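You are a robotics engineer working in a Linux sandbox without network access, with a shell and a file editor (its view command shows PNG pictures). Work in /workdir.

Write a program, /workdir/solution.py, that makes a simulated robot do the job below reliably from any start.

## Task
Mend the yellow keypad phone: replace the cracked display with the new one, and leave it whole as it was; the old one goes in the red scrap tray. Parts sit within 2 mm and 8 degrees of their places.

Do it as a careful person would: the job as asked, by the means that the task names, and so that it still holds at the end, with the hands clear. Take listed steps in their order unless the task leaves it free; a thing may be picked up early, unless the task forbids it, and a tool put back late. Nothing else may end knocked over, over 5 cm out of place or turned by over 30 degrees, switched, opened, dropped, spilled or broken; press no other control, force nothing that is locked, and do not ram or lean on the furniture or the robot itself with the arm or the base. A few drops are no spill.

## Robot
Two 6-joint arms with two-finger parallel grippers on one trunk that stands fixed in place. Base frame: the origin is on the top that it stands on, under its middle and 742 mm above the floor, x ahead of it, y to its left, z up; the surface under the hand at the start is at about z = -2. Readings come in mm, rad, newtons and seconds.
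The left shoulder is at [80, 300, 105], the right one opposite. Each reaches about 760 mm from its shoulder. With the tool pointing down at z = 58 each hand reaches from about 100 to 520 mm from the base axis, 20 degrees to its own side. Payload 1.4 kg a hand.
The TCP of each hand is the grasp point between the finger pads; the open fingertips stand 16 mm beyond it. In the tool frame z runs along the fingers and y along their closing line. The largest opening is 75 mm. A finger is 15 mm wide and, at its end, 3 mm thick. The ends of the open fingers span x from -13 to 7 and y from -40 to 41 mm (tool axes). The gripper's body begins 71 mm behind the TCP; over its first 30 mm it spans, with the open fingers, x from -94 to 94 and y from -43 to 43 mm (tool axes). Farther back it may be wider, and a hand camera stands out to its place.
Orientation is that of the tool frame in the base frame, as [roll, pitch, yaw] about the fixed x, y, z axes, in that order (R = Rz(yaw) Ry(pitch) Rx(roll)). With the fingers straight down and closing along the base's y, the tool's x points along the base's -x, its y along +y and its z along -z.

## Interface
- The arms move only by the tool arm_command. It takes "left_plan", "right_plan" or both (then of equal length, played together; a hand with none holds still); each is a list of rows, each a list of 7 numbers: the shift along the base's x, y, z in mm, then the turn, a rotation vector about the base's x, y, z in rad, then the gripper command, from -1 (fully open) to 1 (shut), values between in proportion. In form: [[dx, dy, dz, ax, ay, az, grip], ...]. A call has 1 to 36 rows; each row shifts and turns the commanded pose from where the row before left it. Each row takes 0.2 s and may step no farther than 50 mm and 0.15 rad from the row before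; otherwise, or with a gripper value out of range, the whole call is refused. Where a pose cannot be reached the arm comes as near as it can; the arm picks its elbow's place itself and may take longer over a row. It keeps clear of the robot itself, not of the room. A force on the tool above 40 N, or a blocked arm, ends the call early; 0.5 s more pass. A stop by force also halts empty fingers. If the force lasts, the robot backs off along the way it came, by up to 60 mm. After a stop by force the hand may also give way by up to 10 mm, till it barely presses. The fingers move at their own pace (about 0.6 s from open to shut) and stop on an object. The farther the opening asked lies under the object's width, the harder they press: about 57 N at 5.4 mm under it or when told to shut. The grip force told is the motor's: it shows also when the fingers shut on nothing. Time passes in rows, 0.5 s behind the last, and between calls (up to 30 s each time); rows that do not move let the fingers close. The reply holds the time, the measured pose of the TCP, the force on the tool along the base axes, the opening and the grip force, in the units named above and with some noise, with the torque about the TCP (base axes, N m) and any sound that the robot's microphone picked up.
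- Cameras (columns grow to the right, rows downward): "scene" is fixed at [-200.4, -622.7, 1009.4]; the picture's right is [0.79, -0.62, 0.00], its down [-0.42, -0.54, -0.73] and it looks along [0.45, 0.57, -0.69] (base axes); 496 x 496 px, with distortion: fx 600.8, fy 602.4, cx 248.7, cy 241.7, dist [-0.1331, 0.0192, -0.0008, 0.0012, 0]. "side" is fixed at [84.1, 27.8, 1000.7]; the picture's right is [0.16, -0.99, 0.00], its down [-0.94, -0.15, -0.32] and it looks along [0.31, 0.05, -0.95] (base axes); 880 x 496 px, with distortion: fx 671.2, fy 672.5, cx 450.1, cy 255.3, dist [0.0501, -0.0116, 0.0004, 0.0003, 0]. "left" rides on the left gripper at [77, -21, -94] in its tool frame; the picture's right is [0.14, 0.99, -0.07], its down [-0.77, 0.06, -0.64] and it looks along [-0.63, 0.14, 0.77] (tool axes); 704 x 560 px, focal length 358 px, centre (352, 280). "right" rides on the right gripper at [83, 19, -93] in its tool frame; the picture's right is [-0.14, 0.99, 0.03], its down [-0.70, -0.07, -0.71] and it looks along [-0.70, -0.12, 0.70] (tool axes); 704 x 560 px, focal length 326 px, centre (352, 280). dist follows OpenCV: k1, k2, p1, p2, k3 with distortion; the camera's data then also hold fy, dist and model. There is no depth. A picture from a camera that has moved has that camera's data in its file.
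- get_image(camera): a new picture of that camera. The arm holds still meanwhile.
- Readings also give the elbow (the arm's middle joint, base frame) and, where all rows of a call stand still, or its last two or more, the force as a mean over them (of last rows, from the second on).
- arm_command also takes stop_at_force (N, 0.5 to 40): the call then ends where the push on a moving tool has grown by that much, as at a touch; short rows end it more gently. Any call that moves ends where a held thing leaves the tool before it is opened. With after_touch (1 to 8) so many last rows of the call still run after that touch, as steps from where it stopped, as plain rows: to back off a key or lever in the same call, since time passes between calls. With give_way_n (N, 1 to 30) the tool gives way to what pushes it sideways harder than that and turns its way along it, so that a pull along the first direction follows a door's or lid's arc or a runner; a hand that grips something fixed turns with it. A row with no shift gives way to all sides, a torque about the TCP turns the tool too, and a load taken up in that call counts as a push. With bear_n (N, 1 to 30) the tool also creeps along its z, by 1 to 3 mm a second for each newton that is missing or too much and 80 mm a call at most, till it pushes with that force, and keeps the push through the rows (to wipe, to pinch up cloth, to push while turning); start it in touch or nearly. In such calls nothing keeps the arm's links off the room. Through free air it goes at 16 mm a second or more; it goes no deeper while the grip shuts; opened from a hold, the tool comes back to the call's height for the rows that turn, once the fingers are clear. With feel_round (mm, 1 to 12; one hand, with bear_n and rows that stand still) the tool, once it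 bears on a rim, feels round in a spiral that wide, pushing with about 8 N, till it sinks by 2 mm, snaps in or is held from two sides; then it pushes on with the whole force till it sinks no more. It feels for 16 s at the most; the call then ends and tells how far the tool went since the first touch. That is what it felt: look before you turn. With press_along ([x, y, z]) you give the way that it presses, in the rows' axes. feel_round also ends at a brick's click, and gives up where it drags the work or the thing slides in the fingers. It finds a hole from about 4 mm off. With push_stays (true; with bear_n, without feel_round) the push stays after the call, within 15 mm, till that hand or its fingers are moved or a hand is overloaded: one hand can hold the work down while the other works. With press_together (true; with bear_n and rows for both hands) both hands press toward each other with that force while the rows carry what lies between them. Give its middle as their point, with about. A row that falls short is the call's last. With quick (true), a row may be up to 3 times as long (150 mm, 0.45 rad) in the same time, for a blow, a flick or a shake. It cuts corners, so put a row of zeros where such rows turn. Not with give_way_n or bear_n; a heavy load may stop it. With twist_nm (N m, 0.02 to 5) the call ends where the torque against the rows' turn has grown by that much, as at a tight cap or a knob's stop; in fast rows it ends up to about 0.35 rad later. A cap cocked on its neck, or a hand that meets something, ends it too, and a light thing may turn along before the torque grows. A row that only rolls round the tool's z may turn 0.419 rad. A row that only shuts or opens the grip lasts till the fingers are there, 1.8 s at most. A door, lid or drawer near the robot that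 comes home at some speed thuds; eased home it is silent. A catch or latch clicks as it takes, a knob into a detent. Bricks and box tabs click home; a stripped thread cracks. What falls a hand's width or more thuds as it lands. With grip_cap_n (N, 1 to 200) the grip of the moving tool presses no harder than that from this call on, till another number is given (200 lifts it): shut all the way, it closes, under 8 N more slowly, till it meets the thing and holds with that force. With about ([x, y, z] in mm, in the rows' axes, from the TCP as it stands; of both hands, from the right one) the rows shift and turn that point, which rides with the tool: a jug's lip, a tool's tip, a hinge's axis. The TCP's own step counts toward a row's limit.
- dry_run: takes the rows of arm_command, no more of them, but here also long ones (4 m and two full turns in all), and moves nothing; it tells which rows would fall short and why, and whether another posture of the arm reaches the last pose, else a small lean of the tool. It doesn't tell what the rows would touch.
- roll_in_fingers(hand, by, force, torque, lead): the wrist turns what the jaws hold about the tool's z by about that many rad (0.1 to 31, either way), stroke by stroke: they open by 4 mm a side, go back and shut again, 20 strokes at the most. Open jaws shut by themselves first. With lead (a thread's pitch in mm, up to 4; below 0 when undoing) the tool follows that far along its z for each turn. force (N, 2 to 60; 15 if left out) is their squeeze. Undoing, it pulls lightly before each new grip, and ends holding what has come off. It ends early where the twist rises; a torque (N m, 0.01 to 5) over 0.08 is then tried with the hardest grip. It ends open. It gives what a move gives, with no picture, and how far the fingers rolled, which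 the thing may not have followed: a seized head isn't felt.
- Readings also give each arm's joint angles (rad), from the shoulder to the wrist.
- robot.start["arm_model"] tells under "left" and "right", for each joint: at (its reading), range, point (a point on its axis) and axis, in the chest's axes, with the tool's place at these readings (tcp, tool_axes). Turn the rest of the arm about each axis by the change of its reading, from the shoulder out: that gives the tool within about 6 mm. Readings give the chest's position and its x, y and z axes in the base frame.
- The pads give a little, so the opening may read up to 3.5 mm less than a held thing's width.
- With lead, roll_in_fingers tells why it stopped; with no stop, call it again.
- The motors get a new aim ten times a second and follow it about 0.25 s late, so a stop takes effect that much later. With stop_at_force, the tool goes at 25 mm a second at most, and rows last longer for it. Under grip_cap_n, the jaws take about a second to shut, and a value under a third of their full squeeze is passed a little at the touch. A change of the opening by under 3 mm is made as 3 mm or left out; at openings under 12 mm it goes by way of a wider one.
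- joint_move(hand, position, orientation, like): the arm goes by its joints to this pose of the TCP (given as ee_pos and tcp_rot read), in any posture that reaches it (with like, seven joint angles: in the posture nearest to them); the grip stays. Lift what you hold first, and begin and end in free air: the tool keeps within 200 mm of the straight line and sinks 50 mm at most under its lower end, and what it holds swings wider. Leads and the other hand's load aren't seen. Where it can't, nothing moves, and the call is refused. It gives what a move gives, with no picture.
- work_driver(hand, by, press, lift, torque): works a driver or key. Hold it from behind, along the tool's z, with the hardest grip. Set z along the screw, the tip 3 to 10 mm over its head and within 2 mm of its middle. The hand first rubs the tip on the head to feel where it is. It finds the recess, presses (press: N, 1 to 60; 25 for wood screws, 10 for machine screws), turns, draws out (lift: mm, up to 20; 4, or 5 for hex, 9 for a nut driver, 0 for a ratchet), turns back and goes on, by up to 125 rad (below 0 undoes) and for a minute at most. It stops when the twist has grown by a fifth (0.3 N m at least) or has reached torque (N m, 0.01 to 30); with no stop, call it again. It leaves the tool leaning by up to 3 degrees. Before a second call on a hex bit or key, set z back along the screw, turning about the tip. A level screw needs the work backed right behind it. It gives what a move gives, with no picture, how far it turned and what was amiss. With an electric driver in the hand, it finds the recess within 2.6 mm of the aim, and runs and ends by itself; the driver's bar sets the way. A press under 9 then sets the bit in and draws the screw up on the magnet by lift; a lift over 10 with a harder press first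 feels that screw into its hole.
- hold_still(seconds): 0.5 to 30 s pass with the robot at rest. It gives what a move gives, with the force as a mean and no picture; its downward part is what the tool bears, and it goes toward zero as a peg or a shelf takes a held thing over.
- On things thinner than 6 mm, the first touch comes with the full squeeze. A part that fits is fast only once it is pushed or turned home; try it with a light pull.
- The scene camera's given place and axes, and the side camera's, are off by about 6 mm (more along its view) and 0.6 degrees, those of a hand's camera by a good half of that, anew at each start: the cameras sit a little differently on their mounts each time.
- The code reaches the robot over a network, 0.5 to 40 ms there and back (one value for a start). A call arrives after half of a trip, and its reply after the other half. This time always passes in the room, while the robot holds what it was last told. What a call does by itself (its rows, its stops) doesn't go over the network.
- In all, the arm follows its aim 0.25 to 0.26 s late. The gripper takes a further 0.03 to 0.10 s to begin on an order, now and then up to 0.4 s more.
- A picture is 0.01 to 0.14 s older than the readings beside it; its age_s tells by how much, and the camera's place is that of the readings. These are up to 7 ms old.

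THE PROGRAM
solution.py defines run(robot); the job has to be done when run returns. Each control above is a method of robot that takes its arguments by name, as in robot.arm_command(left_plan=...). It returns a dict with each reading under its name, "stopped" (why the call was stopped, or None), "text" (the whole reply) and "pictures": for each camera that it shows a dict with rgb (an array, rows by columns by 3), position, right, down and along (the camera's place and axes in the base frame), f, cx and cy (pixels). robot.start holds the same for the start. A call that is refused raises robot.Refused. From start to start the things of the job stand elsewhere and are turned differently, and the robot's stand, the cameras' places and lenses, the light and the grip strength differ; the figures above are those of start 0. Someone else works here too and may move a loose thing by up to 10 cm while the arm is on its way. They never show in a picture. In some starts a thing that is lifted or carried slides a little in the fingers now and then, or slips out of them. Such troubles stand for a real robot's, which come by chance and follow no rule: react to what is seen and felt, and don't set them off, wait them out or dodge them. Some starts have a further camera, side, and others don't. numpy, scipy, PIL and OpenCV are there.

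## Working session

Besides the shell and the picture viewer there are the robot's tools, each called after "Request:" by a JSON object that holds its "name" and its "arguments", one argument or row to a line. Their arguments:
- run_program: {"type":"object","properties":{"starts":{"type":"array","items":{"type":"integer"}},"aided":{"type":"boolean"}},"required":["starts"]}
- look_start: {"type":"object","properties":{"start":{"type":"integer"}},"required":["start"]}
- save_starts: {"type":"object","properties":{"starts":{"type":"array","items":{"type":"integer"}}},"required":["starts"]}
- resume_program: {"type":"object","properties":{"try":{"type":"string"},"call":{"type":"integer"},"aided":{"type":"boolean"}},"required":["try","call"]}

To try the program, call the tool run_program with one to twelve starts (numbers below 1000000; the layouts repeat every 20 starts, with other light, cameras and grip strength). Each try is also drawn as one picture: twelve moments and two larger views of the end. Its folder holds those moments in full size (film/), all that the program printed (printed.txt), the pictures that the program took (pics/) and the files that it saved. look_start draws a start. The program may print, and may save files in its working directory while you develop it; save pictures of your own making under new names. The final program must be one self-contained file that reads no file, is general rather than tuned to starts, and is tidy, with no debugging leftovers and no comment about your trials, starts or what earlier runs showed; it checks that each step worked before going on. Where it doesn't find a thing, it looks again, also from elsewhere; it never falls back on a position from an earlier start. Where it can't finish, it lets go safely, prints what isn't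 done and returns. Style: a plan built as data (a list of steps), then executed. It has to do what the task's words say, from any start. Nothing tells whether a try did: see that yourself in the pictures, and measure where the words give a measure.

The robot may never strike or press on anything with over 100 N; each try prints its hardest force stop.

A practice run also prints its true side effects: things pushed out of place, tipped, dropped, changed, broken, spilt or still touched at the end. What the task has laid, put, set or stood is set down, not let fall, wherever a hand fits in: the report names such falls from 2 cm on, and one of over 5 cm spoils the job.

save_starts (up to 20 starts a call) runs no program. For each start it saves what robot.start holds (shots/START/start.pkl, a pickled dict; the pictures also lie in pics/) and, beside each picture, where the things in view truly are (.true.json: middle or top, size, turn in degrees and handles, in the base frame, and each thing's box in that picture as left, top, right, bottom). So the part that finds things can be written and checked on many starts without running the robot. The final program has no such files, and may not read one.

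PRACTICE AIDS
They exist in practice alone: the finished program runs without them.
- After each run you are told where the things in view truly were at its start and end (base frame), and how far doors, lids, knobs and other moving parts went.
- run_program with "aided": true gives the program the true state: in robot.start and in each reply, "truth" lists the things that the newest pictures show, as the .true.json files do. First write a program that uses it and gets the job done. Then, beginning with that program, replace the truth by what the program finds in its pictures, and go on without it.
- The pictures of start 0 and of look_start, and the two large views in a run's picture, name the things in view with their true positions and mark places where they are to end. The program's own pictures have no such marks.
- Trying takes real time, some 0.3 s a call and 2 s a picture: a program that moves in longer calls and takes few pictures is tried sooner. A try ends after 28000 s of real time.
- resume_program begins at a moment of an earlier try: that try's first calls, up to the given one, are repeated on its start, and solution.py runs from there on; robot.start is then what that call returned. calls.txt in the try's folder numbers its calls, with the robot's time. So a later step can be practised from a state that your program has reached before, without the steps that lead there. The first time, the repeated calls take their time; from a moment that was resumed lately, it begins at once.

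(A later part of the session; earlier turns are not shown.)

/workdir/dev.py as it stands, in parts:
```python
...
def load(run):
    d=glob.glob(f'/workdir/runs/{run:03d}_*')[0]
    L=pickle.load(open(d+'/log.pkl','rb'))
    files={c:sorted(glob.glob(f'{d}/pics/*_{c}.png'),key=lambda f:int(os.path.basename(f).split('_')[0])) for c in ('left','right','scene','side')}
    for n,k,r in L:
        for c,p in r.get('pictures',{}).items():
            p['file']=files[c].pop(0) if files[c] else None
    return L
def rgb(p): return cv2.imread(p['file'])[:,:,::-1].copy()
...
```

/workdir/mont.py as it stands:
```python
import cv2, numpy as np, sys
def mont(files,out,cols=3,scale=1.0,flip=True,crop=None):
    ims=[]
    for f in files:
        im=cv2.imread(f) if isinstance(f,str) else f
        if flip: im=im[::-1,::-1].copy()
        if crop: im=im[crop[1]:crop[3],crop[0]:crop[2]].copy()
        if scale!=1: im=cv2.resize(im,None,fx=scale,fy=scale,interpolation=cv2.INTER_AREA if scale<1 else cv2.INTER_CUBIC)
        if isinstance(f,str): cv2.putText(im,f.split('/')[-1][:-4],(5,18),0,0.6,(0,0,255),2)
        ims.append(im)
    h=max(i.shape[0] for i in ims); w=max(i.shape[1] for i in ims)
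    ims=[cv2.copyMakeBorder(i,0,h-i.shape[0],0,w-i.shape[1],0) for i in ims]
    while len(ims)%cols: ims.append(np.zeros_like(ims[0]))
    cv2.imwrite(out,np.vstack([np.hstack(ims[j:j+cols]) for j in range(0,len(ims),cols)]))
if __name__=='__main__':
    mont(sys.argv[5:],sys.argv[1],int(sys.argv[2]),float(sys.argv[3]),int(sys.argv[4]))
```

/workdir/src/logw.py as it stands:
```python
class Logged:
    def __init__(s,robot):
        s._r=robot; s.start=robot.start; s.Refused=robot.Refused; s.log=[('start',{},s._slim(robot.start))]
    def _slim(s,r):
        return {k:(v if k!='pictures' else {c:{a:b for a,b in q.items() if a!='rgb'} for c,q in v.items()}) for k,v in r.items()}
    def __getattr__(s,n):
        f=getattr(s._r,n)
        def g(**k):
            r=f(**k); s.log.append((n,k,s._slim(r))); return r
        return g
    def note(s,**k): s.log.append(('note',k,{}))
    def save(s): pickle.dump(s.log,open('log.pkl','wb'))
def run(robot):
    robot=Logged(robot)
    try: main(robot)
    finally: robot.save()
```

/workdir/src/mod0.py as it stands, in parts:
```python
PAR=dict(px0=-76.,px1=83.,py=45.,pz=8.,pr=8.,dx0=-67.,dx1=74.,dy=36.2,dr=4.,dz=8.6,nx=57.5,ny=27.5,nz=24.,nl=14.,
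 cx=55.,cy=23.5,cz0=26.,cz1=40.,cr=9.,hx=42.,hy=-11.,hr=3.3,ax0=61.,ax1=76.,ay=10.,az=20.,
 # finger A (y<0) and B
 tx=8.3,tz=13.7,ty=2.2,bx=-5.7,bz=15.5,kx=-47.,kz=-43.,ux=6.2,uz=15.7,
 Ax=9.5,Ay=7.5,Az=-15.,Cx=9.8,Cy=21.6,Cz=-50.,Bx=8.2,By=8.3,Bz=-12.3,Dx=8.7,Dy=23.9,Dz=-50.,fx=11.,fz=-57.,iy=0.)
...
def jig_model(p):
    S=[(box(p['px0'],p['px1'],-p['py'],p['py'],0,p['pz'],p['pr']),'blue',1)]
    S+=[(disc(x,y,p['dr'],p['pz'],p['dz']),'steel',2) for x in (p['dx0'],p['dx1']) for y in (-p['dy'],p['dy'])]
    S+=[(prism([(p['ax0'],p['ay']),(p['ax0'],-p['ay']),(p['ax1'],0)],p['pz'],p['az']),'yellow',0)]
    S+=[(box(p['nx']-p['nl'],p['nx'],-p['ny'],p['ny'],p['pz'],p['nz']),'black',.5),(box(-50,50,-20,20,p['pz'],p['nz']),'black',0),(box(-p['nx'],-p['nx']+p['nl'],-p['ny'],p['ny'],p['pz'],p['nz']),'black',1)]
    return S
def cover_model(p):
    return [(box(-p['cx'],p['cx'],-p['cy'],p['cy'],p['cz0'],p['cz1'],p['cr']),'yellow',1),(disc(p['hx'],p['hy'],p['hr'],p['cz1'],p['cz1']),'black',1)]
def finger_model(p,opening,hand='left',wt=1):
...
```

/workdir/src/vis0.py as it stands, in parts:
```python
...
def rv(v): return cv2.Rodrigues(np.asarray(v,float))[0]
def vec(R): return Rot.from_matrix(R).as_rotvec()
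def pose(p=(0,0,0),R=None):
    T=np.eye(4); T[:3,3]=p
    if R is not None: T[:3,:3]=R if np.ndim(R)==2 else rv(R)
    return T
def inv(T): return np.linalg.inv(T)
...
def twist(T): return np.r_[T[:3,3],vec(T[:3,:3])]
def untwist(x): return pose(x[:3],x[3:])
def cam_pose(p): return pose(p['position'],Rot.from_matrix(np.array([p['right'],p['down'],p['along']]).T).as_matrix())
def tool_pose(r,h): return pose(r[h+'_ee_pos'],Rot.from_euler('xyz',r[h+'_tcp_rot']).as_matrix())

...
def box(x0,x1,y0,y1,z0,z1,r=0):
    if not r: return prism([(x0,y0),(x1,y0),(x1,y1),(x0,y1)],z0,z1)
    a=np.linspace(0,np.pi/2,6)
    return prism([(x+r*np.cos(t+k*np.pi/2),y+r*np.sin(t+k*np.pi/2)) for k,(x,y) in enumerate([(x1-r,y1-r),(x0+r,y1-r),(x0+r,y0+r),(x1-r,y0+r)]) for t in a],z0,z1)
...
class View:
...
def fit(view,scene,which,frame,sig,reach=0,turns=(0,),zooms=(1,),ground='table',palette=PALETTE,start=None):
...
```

```bash
cd /workdir; cat > src/arm0.py <<'EOF'
import pickle
DOWN=np.diag([-1.,1,-1])
SLACK=np.array([10,24,18,19,21,14])/1000
WOBBLE=SLACK*[1,1,-1,1,1,1]
np.set_printoptions(precision=2,suppress=True,linewidth=200)
class Arm:
    def __init__(s,robot,hand):
        s.robot,s.hand=robot,hand
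        m=robot.start['arm_model'][hand]
        s.idx=[i for i,r in enumerate(m['range']) if r[1]>r[0]]
        c=np.array(robot.start['chest position'])
        s.at=np.array(m['at'])[s.idx]; s.rng=np.array(m['range'])[s.idx]
        s.pt=np.array(m['point'])[s.idx]+c; s.ax=np.array(m['axis'])[s.idx]
        s.ax/=np.linalg.norm(s.ax,axis=1)[:,None]
        s.home=pose(np.array(m['tcp'])+c,Rot.from_matrix(np.array(m['tool_axes']).T).as_matrix())
        s.take(robot.start); s.aim=s.read; s.gap=75. if s.r[hand+'_grip_force']<1 else 0.
    def take(s,r):
        s.r=r; s.read=tool_pose(r,s.hand); s.q=s.ik(s.read,np.array(r[s.hand+'_joint angles'])[s.idx]); s.opening=r[s.hand+'_opening']; s.force=np.array(r[s.hand+'_contact_force'])
    def fk(s,q,jac=False):
        R=np.eye(3); t=np.zeros(3); A=[];P=[]
        for a,p,d in zip(s.ax,s.pt,q-s.at):
            A.append(R@a);P.append(R@p+t)
            Q=rv(a*d); t=t+R@(p-Q@p); R=R@Q
        T=pose(t,R)@s.home
        if not jac: return T
        A=np.array(A)
        return T,np.vstack([np.cross(A,T[:3,3]-np.array(P)).T,A.T])
    def ik(s,T,q=None):
        q=s.q if q is None else q
        for i in range(30):
            T0,J=s.fk(q,True); e=gap(T,T0)
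            if np.abs(e[:3]).max()<1e-3 and np.abs(e[3:]).max()<1e-5: break
            d=np.linalg.lstsq(J,e,rcond=None)[0]; q=q+d*min(1,0.3/np.abs(d).max())
        return q
    def play(s,qs,**kw):
        qs=list(qs)
        for i in range(0,len(qs),36):
            rows=[]
            for q in qs[i:i+36]:
                assert (q>s.rng[:,0]).all() and (q<s.rng[:,1]).all(),q
                T=s.fk(q); rows.append([*map(float,gap(T,s.aim)),1-s.gap/37.5]); s.aim=T
            s.take(s.robot.arm_command(**{s.hand+'_plan':rows},**kw))
            extra=[l for l in s.r['text'].split('\n') if not l.startswith(('time','left','right','chest'))]
            if extra or s.r['stopped']: print('!!',s.r['stopped'],extra)
            if s.r['stopped']: s.aim=s.read; return
    def line(s,T,step=20,frm=None):
        A=s.aim if frm is None else frm; d=gap(T,A); n=int(max(1,np.ceil(np.linalg.norm(d[:3])/step),np.ceil(np.linalg.norm(d[3:])/.08)))
        q=s.q; out=[]
        for k in np.arange(1,n+1)/n: q=s.ik(shift(A,d*k),q); out.append(q)
        return out
    def go(s,T,step=20,**kw): s.play(s.line(T,step),**kw)
    def settle(s,T,step=20,hi=1.4,lo=.7,n=10):
        qs=s.line(T,step); q=qs[-1]
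        s.play(qs+[q+a*(-1)**i*WOBBLE for i,a in enumerate(np.linspace(hi,lo,n)) for _ in (0,1)]+[q])
        s.aim=shift(s.aim,.7*gap(s.read,s.aim))
    def grip(s,width,cap=200,rows=1):
        s.gap=width; s.play([s.ik(s.aim)]*rows,grip_cap_n=cap)
def gap(A,B): return np.r_[A[:3,3]-B[:3,3],vec(A[:3,:3]@B[:3,:3].T)]
def shift(T,d): return pose(T[:3,3]+d[:3],rv(d[3:])@T[:3,:3])
def deg(d): return np.r_[d[:3],np.degrees(d[3:])]
def scaled(S,k,wt=1): return [(V*k,c,w*wt) for V,c,w in S]
class Rig:
    def __init__(s,robot):
        s.robot=robot; s.arm=Arm(robot,'left'); s.k=.993; s.TJ=pose((360,244,-2),(0,0,np.radians(4)))
        s.err=np.array([1.2,-2.8,-.3,-.026,-.056,-.057]); s.M=MOUNT0; s.extra=[]; s.held=[]
    def tool(s): return inv(s.TJ)@shift(s.arm.read,s.err)
    def look(s,tag='',fix=True):
        r=s.robot.get_image(camera='left'); v=View(r['pictures']['left']); q=0
        if fix:
            sc=[(scaled(jig_model(PAR),s.k)+s.extra,s.M@inv(s.tool()))]+[(m,s.M@T) for m,T in s.held]+[(finger_model(PAR,s.arm.opening,wt=0),s.M)]
            T,q,E=fit(v,sc,0,s.M,[5,5,5,.03,.03,.03],reach=24,turns=(-.02,0,.02),zooms=(.97,1,1.03))
            if q>.5: s.err=gap(s.TJ@inv(T)@s.M,s.arm.read)
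        s.robot.note(tag=tag,tool=s.tool(),M=s.M,opening=s.arm.opening,k=s.k)
        print(tag,round(q,2),deg(gap(s.tool(),pose(R=DOWN))),'err',deg(s.err),'F',s.arm.force,s.arm.opening,s.arm.r['left_grip_force'])
        if tag: 
            for t in r.get('truth',[]):
                if 'centre' in t and t['centre'][1]>-40 and t['name'] not in('leaflet',):
                    d=(t['centre'],t['size'],t['yaw'],t['tilt'],t['foot_top_z'])
                    if SEEN.get(t['name'])!=d: SEEN[t['name']]=d; print('      ',t['name'],*d)
        return v
    def at(s,x,y,z,yaw=0,pitch=0):
        T=s.TJ@pose((x,y,z),rv([0,0,yaw])@rv([0,-pitch,0])@DOWN)@pose((0,0,-15.7))
        return pose(T[:3,3]-s.err[:3],rv(-s.err[3:])@T[:3,:3])
    def servo(s,*a,n=2,**k):
        for i in range(n): s.arm.settle(s.at(*a),**k); s.look()
SEEN={}
EOF
python3 - <<'EOF'
from ba import *
exec(open('src/vis0.py').read()+open('src/mod0.py').read())
L=load(4); s=L[0][2]; p=s['pictures']['left']; p['rgb']=rgb(p)
M0=inv(cam_pose(p))@tool_pose(s,'left')
M=fit(View(p),[(finger_model(PAR,75),M0)],0,np.eye(4),[3,3,5,.005,.005,.005],reach=40,zooms=(.95,1,1.05),ground='bright')[0]
print(twist(M@inv(M0)))
open('src/arm0.py','a').write(f'MOUNT0=untwist(np.array({twist(M).tolist()}))\n')
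print([r['left_opening'] for n,k,r in L if n=='arm_command'][:40])
EOF
cat > src/ex5.py <<'EOF'
def main(robot):
    g=Rig(robot); a=g.arm; g.extra=scaled(cover_model(PAR),g.k)
    g.servo(0,0,60); g.servo(0,0,31,n=1); g.look('pre')
    for cap in (4,8,15):
        a.grip(0,cap); a.grip(0,cap,3); g.look(f'grip{cap}')
    g.held=[(scaled(cover_model(PAR),g.k,0),inv(g.tool()))]; g.extra=[]
    for z in (34,37,40,44,48,55,65):
        a.go(g.at(0,0,z),1); g.look(f'up{z}')
    robot.get_image(camera='scene')
EOF
cat src/vis0.py src/mod0.py src/arm0.py src/logw.py src/ex5.py > solution.py; python3 -c "import solution"
```

```text
[ 2.001 -1.254 -0.808  0.     0.005  0.014]
[75.1, 75.1, 75.1, 75.1, 75.1, 75.1, 75.1, 75.1, 75.1, 75.1, 75.1, 75.1, 75.1, 75.1, 75.1, 75.1, 75.1, 75.1, 75.1, 75.1, 75.1, 75.1, 75.1, 75.1, 75.1, 75.1, 75.1, 75.1, 75.1, 75.1, 75.1, 75.1, 75.1, 75.1, 75.1, 75.1, 75.1, 75.1, 75.1, 75.1]
```

Request:
{"name": "run_program", "arguments": {
  "starts": [0],
  "aided": true
}}

```text
start 0: the program ran to its end; ended at 36 s after 31 calls; force stops 0; side effects: kp cover is still touched; picture: runs/008_start0/film.png
truly, at the start (base frame, mm): new display middle [440.0, 91.0, 11.0], turned -90.0 degrees; keypad phone front middle [360.0, 244.0, 27.0], turned -86.0 degrees; yellow phone cover middle [360.0, 244.0, 31.0], turned -86.0 degrees; red scrap tray top [424.0, 398.0, 2.0], turned -93.0 degrees; small main board middle [445.0, -197.0, 11.0], turned -86.0 degrees; small phone frame middle [333.0, -206.0, 11.0], turned -86.0 degrees; red scrap tray middle [424.0, 398.0, 9.0], turned -93.0 degrees; rear camera middle [503.0, -211.0, 12.0], turned -86.0 degrees; blue parts mat middle [391.0, -150.0, 4.0], turned -86.0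 degrees; phone earpiece middle [500.0, -165.0, 11.0], turned -86.0 degrees; sim reader middle [380.0, -128.0, 11.0], turned -86.0 degrees; large shield middle [441.0, -126.0, 11.0], turned -86.0 degrees; vibration motor middle [328.0, -132.0, 11.0], turned -86.0 degrees; front camera middle [497.0, -119.0, 11.0], turned -86.0 degrees; leaflet middle [638.0, 277.0, 128.0], turned -85.0 degrees; memory card reader middle [377.0, -82.0, 11.0], turned -86.0 degrees
truly, at the end (base frame, mm): new display middle [440.0, 91.0, 11.0], turned -90.0 degrees; long circuit board middle [360.0, 244.0, 29.0], turned -86.0 degrees; blue phone battery middle [357.0, 244.0, 34.0], turned -86.0 degrees; keypad phone front middle [360.0, 244.0, 27.0], turned -86.0 degrees; speaker module middle [399.0, 247.0, 33.0], turned -86.0 degrees; antenna module middle [317.0, 241.0, 33.0], turned -86.0 degrees; battery cradle middle [357.0, 244.0, 32.0], turned -86.0 degrees; yellow phone cover middle [361.0, 244.0, 52.0], turned -86.0 degrees; red scrap tray top [424.0, 398.0, 2.0], turned -93.0 degrees; small main board middle [445.0, -197.0, 11.0], turned -86.0 degrees; small phone frame middle [333.0, -206.0, 11.0], turned -86.0 degrees; rear camera middle [503.0, -211.0, 12.0], turned -86.0 degrees; red scrap tray middle [424.0, 398.0, 9.0], turned -93.0 degrees; blue parts mat middle [391.0, -150.0, 4.0], turned -86.0 degrees; grey parts mat middle [352.0, 59.0, 4.0], turned -90.0 degrees; phone earpiece middle [500.0, -165.0, 11.0], turned -86.0 degrees
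 1.0 [-1.85  2.12 74.05  0.36  0.32  0.27] err [ 1.51 -1.11 -0.35 -1.29 -3.27 -3.1 ] F [-0.8  0.8 -0.4] 75.1 0.0
 1.0 [ 0.43 -0.79 74.55 -0.08  0.21 -0.14] err [ 1.48 -1.26 -0.25 -1.36 -3.25 -3.11] F [ 2.6 -0.4  0. ] 75.1 0.1
 0.99 [-2.27 -0.37 46.45  0.05  0.34  0.19] err [ 1.27 -1.63 -0.45 -1.33 -3.19 -3.18] F [-1.1 -0.4 -1.2] 75.1 0.1
pre 0.99 [-2.26 -0.38 46.45  0.05  0.33  0.19] err [ 1.27 -1.63 -0.45 -1.32 -3.2  -3.18] F [-1.1 -0.4 -1.2] 75.1 0.1
       new display [440.0, 91.0, 11.0] [34.0, 44.0, 4.0] -90.0 0 [9.0, 13.0]
       keypad phone front [360.0, 244.0, 27.0] [47.0, 109.0, 9.0] -86.0 0 [22.0, 31.0]
       yellow phone cover [360.0, 244.0, 31.0] [47.0, 109.0, 14.0] -86.0 0 [24.0, 38.0]
       red scrap tray [424.0, 398.0, 9.0] [100.0, 103.0, 21.0] -93.0 0 [-2.0, 19.0]
       grey parts mat [352.0, 59.0, 4.0] [147.0, 278.0, 11.0] -90.0 0 [-2.0, 9.0]
grip4 1.0 [-2.27 -0.13 46.48  0.14  0.33  0.16] err [ 1.34 -1.49 -0.42 -1.35 -3.31 -3.09] F [-2.2  0.1 -0.2] 46.6 7.6
grip8 1.0 [-2.27 -0.13 46.47  0.14  0.33  0.16] err [ 1.34 -1.48 -0.43 -1.34 -3.32 -3.09] F [-0.2  0.6 -0.4] 46.6 7.3
grip15 1.0 [-2.27 -0.12 46.48  0.13  0.33  0.16] err [ 1.44 -1.38 -0.42 -1.36 -3.2  -3.09] F [-1.8  0.6 -0.8] 46.2 15.9
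up34 1.0 [-2.24 -0.21 46.41  0.25  0.35  0.16] err [ 1.38 -2.26 -0.49 -1.24 -3.28 -3.21] F [-2.6 -0.1 -1.5] 46.2 15.8
up37 1.0 [-2.24 -0.2  46.42  0.24  0.35  0.14] err [ 1.68 -2.35 -0.58 -1.24 -3.29 -3.23] F [-2.5 -0.3 -1.5] 46.2 15.9
up40 1.0 [-2.25 -0.21 46.44  0.25  0.34  0.14] err [ 2.07 -2.56 -0.76 -1.33 -3.42 -3.23] F [-4.4 -0.3 -4.3] 46.2 16.3
up44 1.0 [-2.25 -0.19 46.49  0.23  0.33  0.14] err [ 2.27 -2.55 -0.91 -1.35 -3.49 -3.22] F [-5.7  0.2 -7.5] 46.2 16.4
up48 1.0 [-2.24 -0.19 46.56  0.24  0.35  0.14] err [ 2.28 -2.45 -1.04 -1.34 -3.47 -3.22] F [ -8.4   1.2 -11.5] 46.2 16.0
!! None ['heard: pop']
up55 0.99 [-0.8  -0.41 60.51  0.37  0.95  0.12] err [ 2.23 -2.56 -1.19 -1.27 -3.38 -3.17] F [-1.9 -0.5 -2.6] 46.2 16.1
       yellow phone cover [361.0, 244.0, 45.0] [47.0, 109.0, 14.0] -86.0 1 [38.0, 53.0]
up65 0.99 [-0.71 -0.4  67.61  0.4   1.38  0.11] err [ 2.42 -2.25 -1.59 -1.38 -3.24 -3.17] F [-1.1 -0.3 -3.5] 46.2 16.2
       long circuit board [360.0, 244.0, 29.0] [41.0, 102.0, 1.0] -86.0 0 [28.0, 29.0]
       antenna module [317.0, 241.0, 33.0] [41.0, 17.0, 6.0] -86.0 0 [30.0, 36.0]
       yellow phone cover [361.0, 244.0, 52.0] [47.0, 109.0, 14.0] -86.0 1 [44.0, 60.0]
```

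```bash
cd /workdir; cat > src/ex5.py <<'EOF'
def main(robot):
    g=Rig(robot); a=g.arm
    g.held=[(scaled(cover_model(PAR),g.k,0),inv(pose((-2.2,0,46.5),DOWN)))]
    g.servo(0,0,70,n=1)
    g.servo(-50,100,70,n=1); g.servo(-50,100,20,n=1); a.settle(g.at(-50,100,5),3); g.look('down'); a.grip(65,rows=3); g.held=[]
    a.go(g.at(-50,100,70),10); a.gap=75
    g.extra=[(box(-55,55,-23.5,23.5,24,38,8),'black',0)]
    for p in ((0,0,70),(-30,0,46),(0,0,46),(30,0,46),(60,0,46),(0,0,50,1.4),(0,0,50,.7),(0,0,50,-.7),(0,0,50,-1.4),(0,50,30,-1.4),(0,50,80,-1.4),(0,0,70)):
        a.go(g.at(*p)); g.look(str(p))
EOF
cat src/vis0.py src/mod0.py src/arm0.py src/logw.py src/ex5.py > solution.py; python3 -c "import solution"
```

```text
(no output)
```

Request:
{"name": "resume_program", "arguments": {
  "try": "runs/008_start0",
  "call": 29,
  "aided": true
}}

```text
start 0: the program ran to its end; ended at 87 s after 34 calls; force stops 0; side effects: none; picture: runs/009_start0/film.png
truly, at the start (base frame, mm): new display middle [440.0, 91.0, 11.0], turned -90.0 degrees; keypad phone front middle [360.0, 244.0, 27.0], turned -86.0 degrees; yellow phone cover middle [360.0, 244.0, 31.0], turned -86.0 degrees; red scrap tray top [424.0, 398.0, 2.0], turned -93.0 degrees; small main board middle [445.0, -197.0, 11.0], turned -86.0 degrees; small phone frame middle [333.0, -206.0, 11.0], turned -86.0 degrees; red scrap tray middle [424.0, 398.0, 9.0], turned -93.0 degrees; rear camera middle [503.0, -211.0, 12.0], turned -86.0 degrees; blue parts mat middle [391.0, -150.0, 4.0], turned -86.0 degrees; phone earpiece middle [500.0, -165.0, 11.0], turned -86.0 degrees; sim reader middle [380.0, -128.0, 11.0], turned -86.0 degrees; large shield middle [441.0,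 -126.0, 11.0], turned -86.0 degrees; vibration motor middle [328.0, -132.0, 11.0], turned -86.0 degrees; front camera middle [497.0, -119.0, 11.0], turned -86.0 degrees; leaflet middle [638.0, 277.0, 128.0], turned -85.0 degrees; memory card reader middle [377.0, -82.0, 11.0], turned -86.0 degrees
truly, at the end (base frame, mm): new display middle [440.0, 91.0, 11.0], turned -90.0 degrees; long circuit board middle [360.0, 244.0, 29.0], turned -86.0 degrees; blue phone battery middle [357.0, 244.0, 33.0], turned -86.0 degrees; keypad phone front middle [360.0, 244.0, 27.0], turned -86.0 degrees; speaker module middle [399.0, 247.0, 33.0], turned -86.0 degrees; antenna module middle [317.0, 241.0, 33.0], turned -86.0 degrees; battery cradle middle [357.0, 244.0, 32.0], turned -86.0 degrees; yellow phone cover middle [306.0, 341.0, 5.0], turned -87.0 degrees; red scrap tray top [424.0, 398.0, 2.0], turned -93.0 degrees; small main board middle [445.0, -197.0, 11.0], turned -86.0 degrees; small phone frame middle [333.0, -206.0, 11.0], turned -86.0 degrees; rear camera middle [503.0, -211.0, 12.0], turned -86.0 degrees; blue parts mat middle [391.0, -150.0, 4.0], turned -86.0 degrees; red scrap tray middle [424.0, 398.0, 9.0], turned -93.0 degrees; phone earpiece middle [500.0, -165.0, 11.0], turned -86.0 degrees; sim reader middle [380.0, -128.0, 11.0], turned -86.0 degrees
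.0, 1.0] -86.0 0 [28.0, 29.0]
       blue phone battery [357.0, 244.0, 34.0] [34.0, 53.0, 5.0] -86.0 0 [31.0, 36.0]
       keypad phone front [360.0, 244.0, 27.0] [47.0, 109.0, 9.0] -86.0 0 [22.0, 31.0]
       speaker module [399.0, 247.0, 33.0] [41.0, 23.0, 6.0] -86.0 0 [30.0, 36.0]
       antenna module [317.0, 241.0, 33.0] [41.0, 17.0, 6.0] -86.0 0 [30.0, 36.0]
       battery cradle [357.0, 244.0, 32.0] [41.0, 61.0, 4.0] -86.0 0 [30.0, 33.0]
       yellow phone cover [306.0, 341.0, 6.0] [47.0, 109.0, 14.0] -86.0 0 [-1.0, 14.0]
       red scrap tray [424.0, 398.0, 9.0] [100.0, 103.0, 21.0] -93.0 0 [-2.0, 19.0]
(0, 0, 70) 1.0 [ 4.28  2.92 86.74 -0.55 -3.16 -1.22] err [ 2.17 -0.09  0.14 -1.03 -3.54 -3.11] F [-6.9  2.7 -1.9] 75.1 0.0
       yellow phone cover [306.0, 341.0, 5.0] [47.0, 109.0, 14.0] -87.0 0 [-2.0, 12.0]
(-30, 0, 46) 1.0 [-30.98   5.96  57.23   0.61   2.12  -0.07] err [ 0.78 -0.42 -1.27 -1.33 -2.94 -2.99] F [6.4 0.5 0.8] 75.1 0.0
(0, 0, 46) 1.0 [-2.39 -1.87 65.17 -0.16 -1.33  0.07] err [ 1.35 -2.13  0.07 -1.24 -3.36 -3.23] F [-7.1  1.2 -1.5] 75.1 0.0
       grey parts mat [352.0, 59.0, 4.0] [147.0, 278.0, 11.0] -90.0 0 [-2.0, 9.0]
(30, 0, 46) 1.0 [31.81 -3.05 64.22 -0.49 -2.32  0.35] err [ 2.24 -1.93 -0.08 -1.26 -3.56 -3.26] F [-7.7  0.6 -2.7] 75.1 0.1
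(60, 0, 46) 0.99 [62.88 -4.21 66.32 -0.37 -2.18  0.41] err [ 2.42 -1.72  0.02 -1.16 -3.29 -3.2 ] F [-7.7  0.  -3.2] 75.1 0.1
(0, 0, 50, 1.4) 0.99 [-3.58 -1.24 66.49  1.35  1.56 78.12] err [-1.98 -1.69  2.59 -1.47 -3.   -3.29] F [ 6.4 -1.5  1. ] 75.1 0.0
(0, 0, 50, 0.7) 0.99 [-3.23  5.17 67.33  0.38 -0.03 42.3 ] err [-0.69  0.33  1.13 -0.88 -3.43 -2.74] F [-5.6  0.8 -1.7] 75.1 0.0
(0, 0, 50, -0.7) 0.89 [  4.64   4.29  66.93  -0.15  -1.05 -37.99] err [ 2.53 -2.2  -0.57 -1.52 -3.44 -2.79] F [-2.9  1.6 -1. ] 75.1 0.0
(0, 0, 50, -1.4) 0.78 [  7.02   1.19  64.54  -0.25   0.07 -77.91] err [ 2.02 -5.33  0.04 -1.81 -3.36 -2.49] F [ 6.7 -2.2  1. ] 75.1 0.1
(0, 50, 30, -1.4) 0.97 [ -4.16  46.9   44.83  -2.35   0.78 -79.64] err [ 1.78 -6.   -0.57 -2.47 -3.59 -2.99] F [ 4.8 -1.9  0.4] 75.1 0.1
       key mat [336.0, 242.0, 26.0] [36.0, 38.0, 4.0] -86.0 0 [24.0, 28.0]
       blue phone battery [357.0, 244.0, 33.0] [34.0, 53.0, 5.0] -86.0 0 [31.0, 36.0]
(0, 50, 80, -1.4) 0.89 [  5.13  45.42  82.92  -1.09  -0.36 -80.45] err [ 2.95 -7.14 -0.68 -1.91 -4.08 -3.17] F [-0.5 -1.4 -2.4] 75.1 0.0
(0, 0, 70) 1.0 [-1.72  1.09 91.27 -0.87 -0.52 -2.54] err [ 1.4  -2.74 -0.53 -1.44 -3.43 -3.64] F [-6.7 -0.4 -2. ] 75.1 0.0
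```

```bash
cd /workdir; python3 - <<'EOF'
from dev import *
L=load(9); P=[r['pictures']['left']['file'] for n,k,r in L if n=='get_image']; print(P[:3],len(P),len(glob.glob('runs/009_start0/pics/*_left.png')))
mont([P[i] for i in (-10,-8,-7,-3)],'tmp/m.png',2,2.2,True,(120,220,570,560))
EOF
```

```text
['/workdir/runs/009_start0/pics/039_left.png', '/workdir/runs/009_start0/pics/042_left.png', '/workdir/runs/009_start0/pics/045_left.png'] 16 16
```

View /workdir/tmp/m.png

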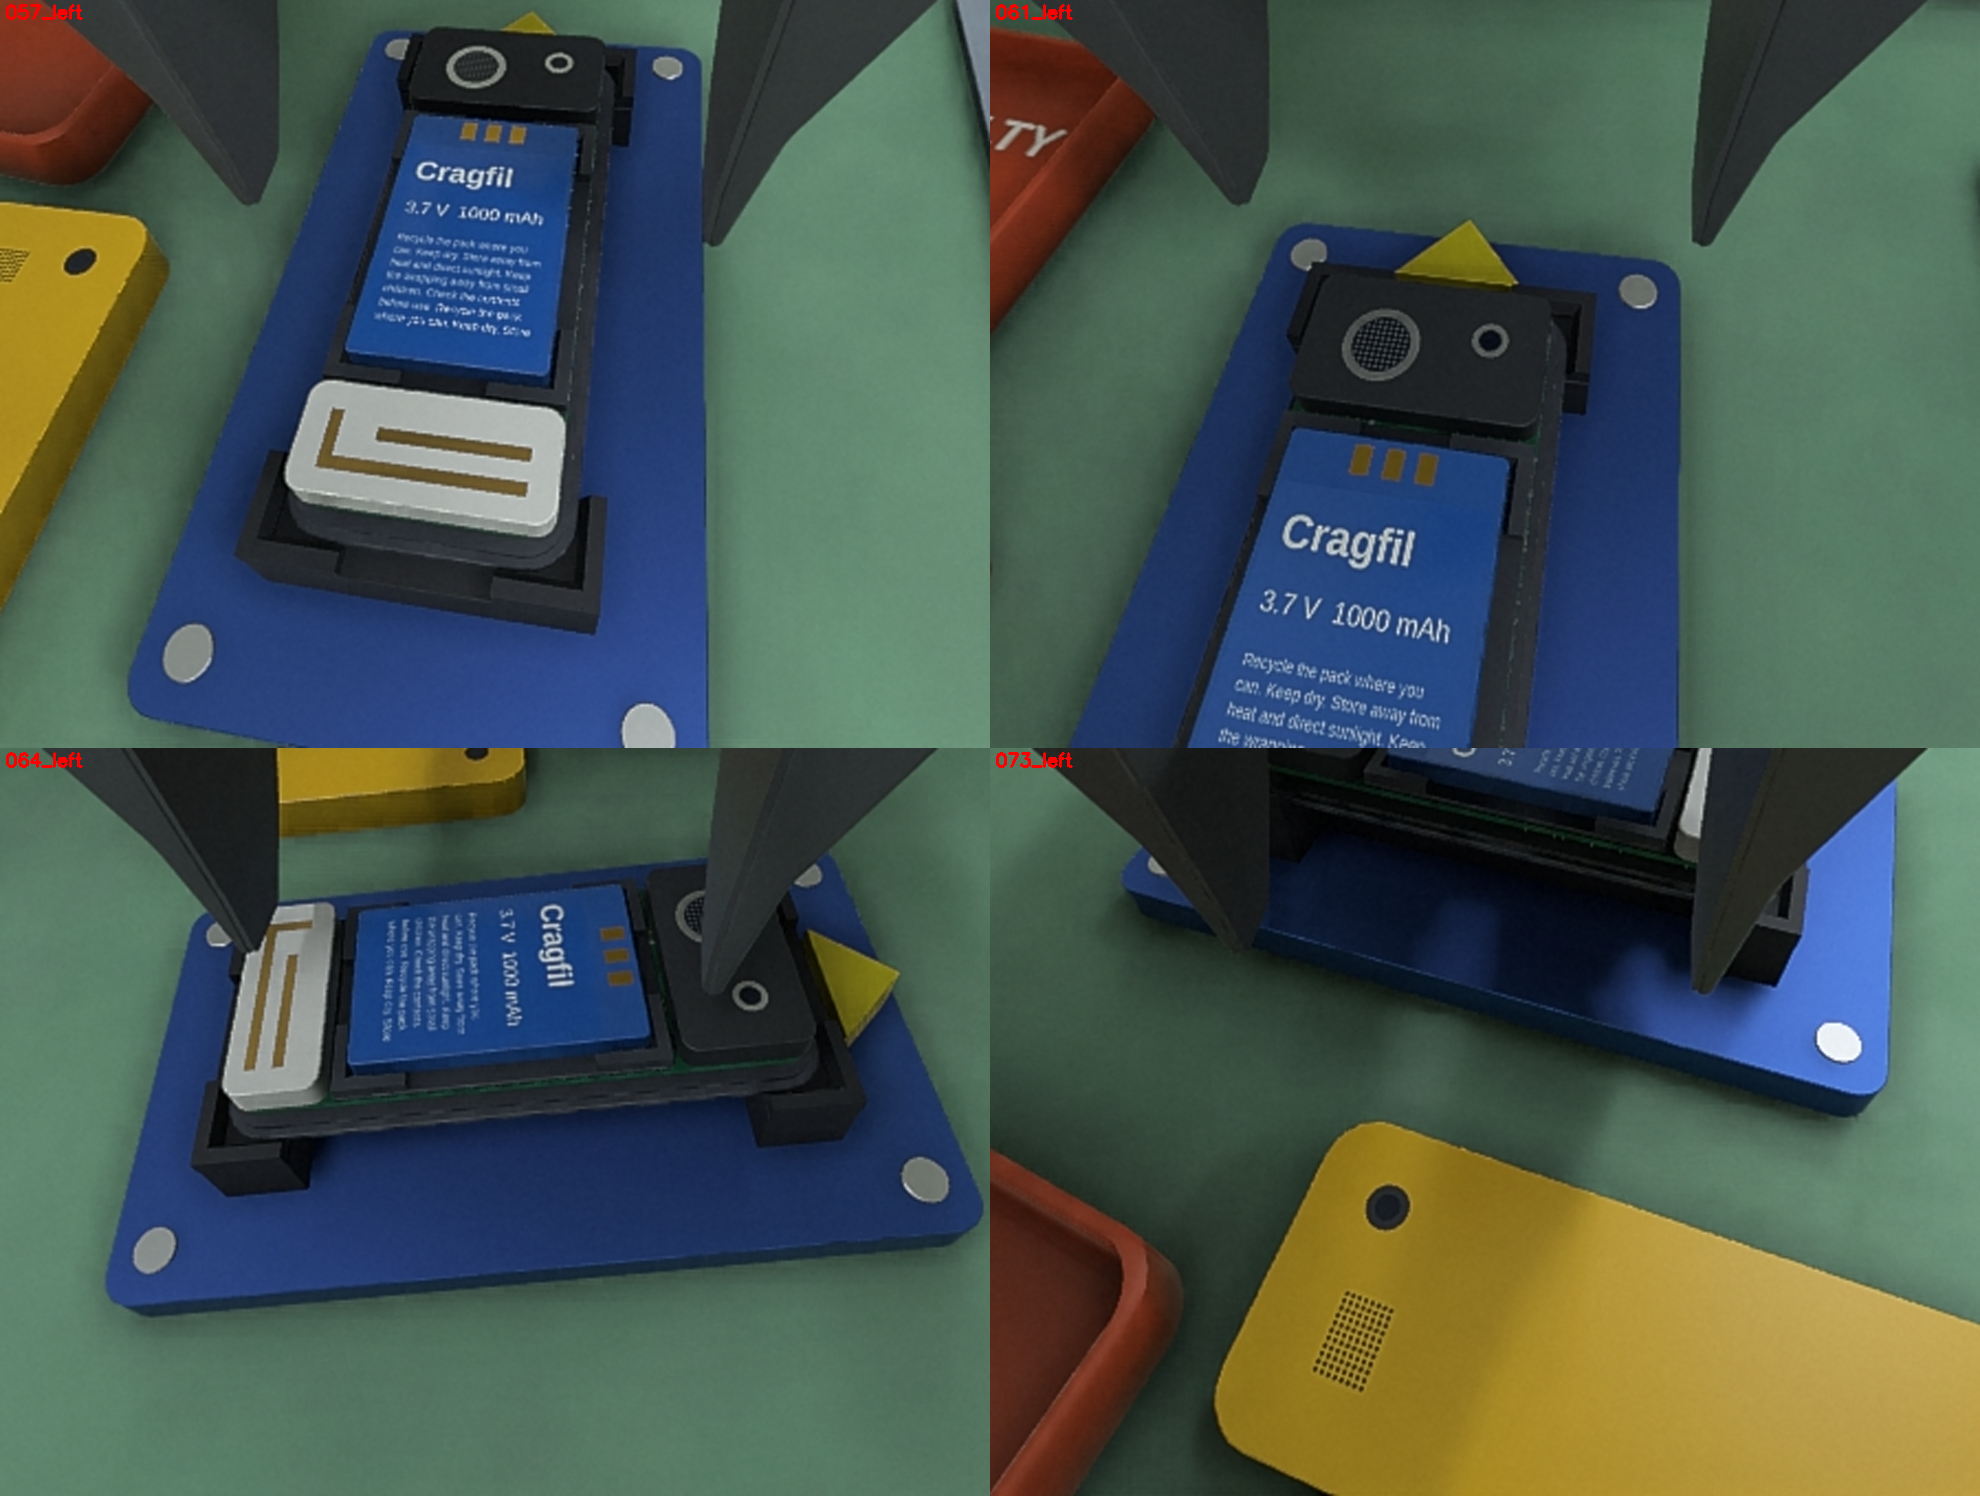

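```bash
cd /workdir; tail -2 runs/009_start0/calls.txt; cat > src/ex5.py <<'EOF'
def main(robot):
    g=Rig(robot); a=g.arm
    g.extra=[(box(-55,55,-23.5,23.5,24,38,8),'black',0)]
    a.gap=54
    g.servo(0,0,45,n=1)
    for z in (24,25.5,27,28,29,30,29.3):
        g.servo(0,0,z,n=1); a.grip(0,7); g.look(f'z{z}'); 
        if z!=29.3: a.grip(54)
    a.grip(0,15); g.look('g')
    for z in (33,36,39,42,46,50,60):
        a.go(g.at(0,0,z),1); g.look(f'up{z}')
EOF
cat src/vis0.py src/mod0.py src/arm0.py src/logw.py src/ex5.py > solution.py; python3 -c "import solution"
```

```text
62 86.7 s arm_command
63 86.7 s get_image
```

Request:
{"name": "resume_program", "arguments": {
  "try": "runs/009_start0",
  "call": 62,
  "aided": true
}}

```text
start 0: the program ran to its end; ended at 175 s after 52 calls; force stops 0; side effects: kp battery is still touched; picture: runs/010_start0/film.png
truly, at the start (base frame, mm): new display middle [440.0, 91.0, 11.0], turned -90.0 degrees; keypad phone front middle [360.0, 244.0, 27.0], turned -86.0 degrees; yellow phone cover middle [360.0, 244.0, 31.0], turned -86.0 degrees; red scrap tray top [424.0, 398.0, 2.0], turned -93.0 degrees; small main board middle [445.0, -197.0, 11.0], turned -86.0 degrees; small phone frame middle [333.0, -206.0, 11.0], turned -86.0 degrees; red scrap tray middle [424.0, 398.0, 9.0], turned -93.0 degrees; rear camera middle [503.0, -211.0, 12.0], turned -86.0 degrees; blue parts mat middle [391.0, -150.0, 4.0], turned -86.0 degrees; phone earpiece middle [500.0, -165.0, 11.0], turned -86.0 degrees; sim reader middle [380.0, -128.0, 11.0], turned -86.0 degrees; large shield middle [441.0, -126.0, 11.0], turned -86.0 degrees; vibration motor middle [328.0, -132.0, 11.0], turned -86.0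 degrees; front camera middle [497.0, -119.0, 11.0], turned -86.0 degrees; leaflet middle [638.0, 277.0, 128.0], turned -85.0 degrees; memory card reader middle [377.0, -82.0, 11.0], turned -86.0 degrees
truly, at the end (base frame, mm): new display middle [440.0, 91.0, 11.0], turned -90.0 degrees; long circuit board middle [360.0, 244.0, 29.0], turned -86.0 degrees; blue phone battery middle [357.0, 244.0, 34.0], turned -86.0 degrees; keypad phone front middle [360.0, 244.0, 27.0], turned -86.0 degrees; speaker module middle [399.0, 247.0, 33.0], turned -86.0 degrees; antenna module middle [317.0, 241.0, 33.0], turned -86.0 degrees; battery cradle middle [357.0, 244.0, 32.0], turned -86.0 degrees; yellow phone cover middle [306.0, 341.0, 5.0], turned -87.0 degrees; red scrap tray top [424.0, 398.0, 2.0], turned -93.0 degrees; small main board middle [445.0, -197.0, 11.0], turned -86.0 degrees; small phone frame middle [333.0, -206.0, 11.0], turned -86.0 degrees; rear camera middle [503.0, -211.0, 12.0], turned -86.0 degrees; red scrap tray middle [424.0, 398.0, 9.0], turned -93.0 degrees; blue parts mat middle [391.0, -150.0, 4.0], turned -86.0 degrees; grey parts mat middle [352.0, 59.0, 4.0], turned -90.0 degrees; phone earpiece middle [500.0, -165.0, 11.0], turned -86.0 degrees
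0, 53.0, 5.0] -86.0 0 [31.0, 36.0]
 1.0 [ 0.84  9.03 49.51  1.53 -0.52 -0.04] err [ 1.61  0.27  0.31 -1.07 -3.22 -2.93] F [ 0.4  3.5 12.5] 54.0 0.1
z28 0.99 [ 0.92  1.69 48.79 -0.17 -0.5  -0.02] err [ 1.3  -0.35  0.39 -1.27 -3.33 -2.9 ] F [-0.3  2.5 10.6] 36.6 7.8
 0.99 [ 1.    8.96 49.83  2.3  -0.22 -0.2 ] err [ 1.48  0.41  0.33 -1.   -3.13 -2.86] F [ 1.1  4.8 14.7] 53.3 0.0
z29 0.99 [ 0.84  0.12 49.13  0.26 -0.38 -0.15] err [ 1.52  0.18  0.43 -1.   -3.41 -2.92] F [ 1.4  1.6 12.2] 33.3 11.1
 0.99 [ 0.78 -9.31 49.25 -0.47 -0.74 -0.18] err [ 1.53 -0.63  0.45 -0.88 -3.42 -3.07] F [-2.1  0.5 16.1] 54.4 0.5
z30 0.99 [ 0.77 -2.24 48.75  1.02 -0.66 -0.13] err [ 1.82  0.02  0.55 -1.   -3.34 -3.02] F [ 0.4  2.4 13.1] 36.6 7.7
       blue phone battery [357.0, 243.0, 33.0] [34.0, 53.0, 5.0] -86.0 0 [31.0, 36.0]
 0.98 [ 0.89 -9.72 50.06 -2.17 -0.84  0.23] err [ 1.27 -2.03  0.86 -0.91 -3.58 -3.21] F [-0.1 -0.4 19.1] 53.3 0.1
z29.3 0.99 [ 0.8  -0.37 49.12  0.01 -0.77  0.19] err [ 1.72 -0.32  0.62 -0.95 -3.46 -2.99] F [ 1.6  2.5 17.3] 33.7 5.8
       blue phone battery [357.0, 244.0, 33.0] [34.0, 53.0, 5.0] -86.0 0 [31.0, 36.0]
       battery cradle [357.0, 244.0, 31.0] [41.0, 61.0, 4.0] -86.0 0 [29.0, 33.0]
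g 0.99 [ 0.79 -0.33 49.1   0.03 -0.75  0.18] err [ 1.71 -0.17  0.6  -0.93 -3.44 -3.  ] F [ 0.5  1.7 17.2] 33.3 16.3
       battery cradle [357.0, 244.0, 31.0] [41.0, 61.0, 4.0] -86.0 0 [30.0, 33.0]
up33 0.99 [ 0.79 -0.32 49.08  0.03 -0.73  0.18] err [ 1.71 -0.76  0.48 -1.05 -3.43 -2.99] F [-3.1  1.7 15.1] 33.3 15.4
up36 0.99 [ 0.8  -0.29 49.11 -0.   -0.72  0.18] err [ 1.52 -0.94  0.51 -1.07 -3.43 -3.1 ] F [-3.   1.4 13.6] 33.3 15.0
up39 0.99 [ 0.79 -0.3  49.11  0.02 -0.71  0.17] err [ 1.51 -0.74  0.41 -1.06 -3.41 -3.  ] F [-5.   2.5 12. ] 33.3 15.7
up42 0.99 [ 0.85 -0.31 49.12  0.05 -0.54  0.18] err [ 1.57 -0.95  0.32 -1.13 -3.48 -3.1 ] F [-4.9  1.5 11.7] 33.3 15.6
up46 0.99 [ 0.93 -0.32 49.15  0.09 -0.28  0.17] err [ 1.55 -0.55  0.15 -1.05 -3.38 -2.99] F [-6.   0.6  8.3] 33.3 15.3
       blue phone battery [357.0, 244.0, 34.0] [34.0, 53.0, 5.0] -86.0 0 [31.0, 36.0]
up50 0.99 [ 0.94 -0.32 49.18  0.1  -0.22  0.17] err [ 1.66 -0.76  0.08 -1.15 -3.45 -2.98] F [-4.8  1.4  6.5] 33.3 15.2
up60 0.99 [ 1.04 -0.4  49.39  0.18  0.19  0.17] err [ 2.47 -0.42 -0.51 -1.16 -3.67 -2.97] F [-6.3  1.7  1.3] 33.3 15.2
       blue phone battery [357.0, 244.0, 34.0] [34.0, 53.0, 5.0] -86.0 1 [31.0, 37.0]
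       battery cradle [357.0, 244.0, 32.0] [41.0, 61.0, 4.0] -86.0 0 [30.0, 33.0]
```

```bash
cd /workdir; grep -v '^      ' runs/010_start0/printed.txt | head -9
```

```text
 1.0 [ 1.68  6.48 57.04  1.6   1.14  2.1 ] err [ 1.53 -1.02 -0.56 -1.4  -3.05 -3.  ] F [ 2.7 -0.1  0.2] 54.0 0.1
 1.0 [ 0.65  6.64 49.13  0.85 -0.31  0.49] err [ 1.39 -0.23  0.03 -1.27 -3.15 -2.96] F [1.5 0.1 6.4] 54.0 0.1
z24 0.99 [ 1.03  1.21 49.29 -0.58 -0.38  0.56] err [ 1.24 -1.12  0.29 -1.37 -3.24 -3.  ] F [ 0.9 -1.5  6.5] 35.1 6.4
 0.99 [ 0.88 -7.57 49.64 -1.19 -0.92  0.39] err [ 1.21 -2.59  0.54 -1.17 -3.35 -3.18] F [-0.1 -0.3 10. ] 54.0 0.0
z25.5 0.99 [ 0.64 -0.59 49.29  0.57 -0.96  0.25] err [ 1.38 -1.74  0.59 -1.08 -3.33 -3.22] F [-1.1  0.7  6.5] 33.7 11.0
 1.0 [ 0.82  8.86 49.2   0.83 -0.19  0.25] err [ 1.6  -0.21  0.3  -1.24 -3.26 -2.91] F [ 1.5  3.  11.4] 54.4 0.1
z27 1.0 [ 0.91  1.62 48.57 -0.86 -0.23  0.31] err [ 1.49 -0.92  0.37 -1.42 -3.32 -2.96] F [-0.3  1.6  8.1] 37.4 6.2
 1.0 [ 0.84  9.03 49.51  1.53 -0.52 -0.04] err [ 1.61  0.27  0.31 -1.07 -3.22 -2.93] F [ 0.4  3.5 12.5] 54.0 0.1
z28 0.99 [ 0.92  1.69 48.79 -0.17 -0.5  -0.02] err [ 1.3  -0.35  0.39 -1.27 -3.33 -2.9 ] F [-0.3  2.5 10.6] 36.6 7.8
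```

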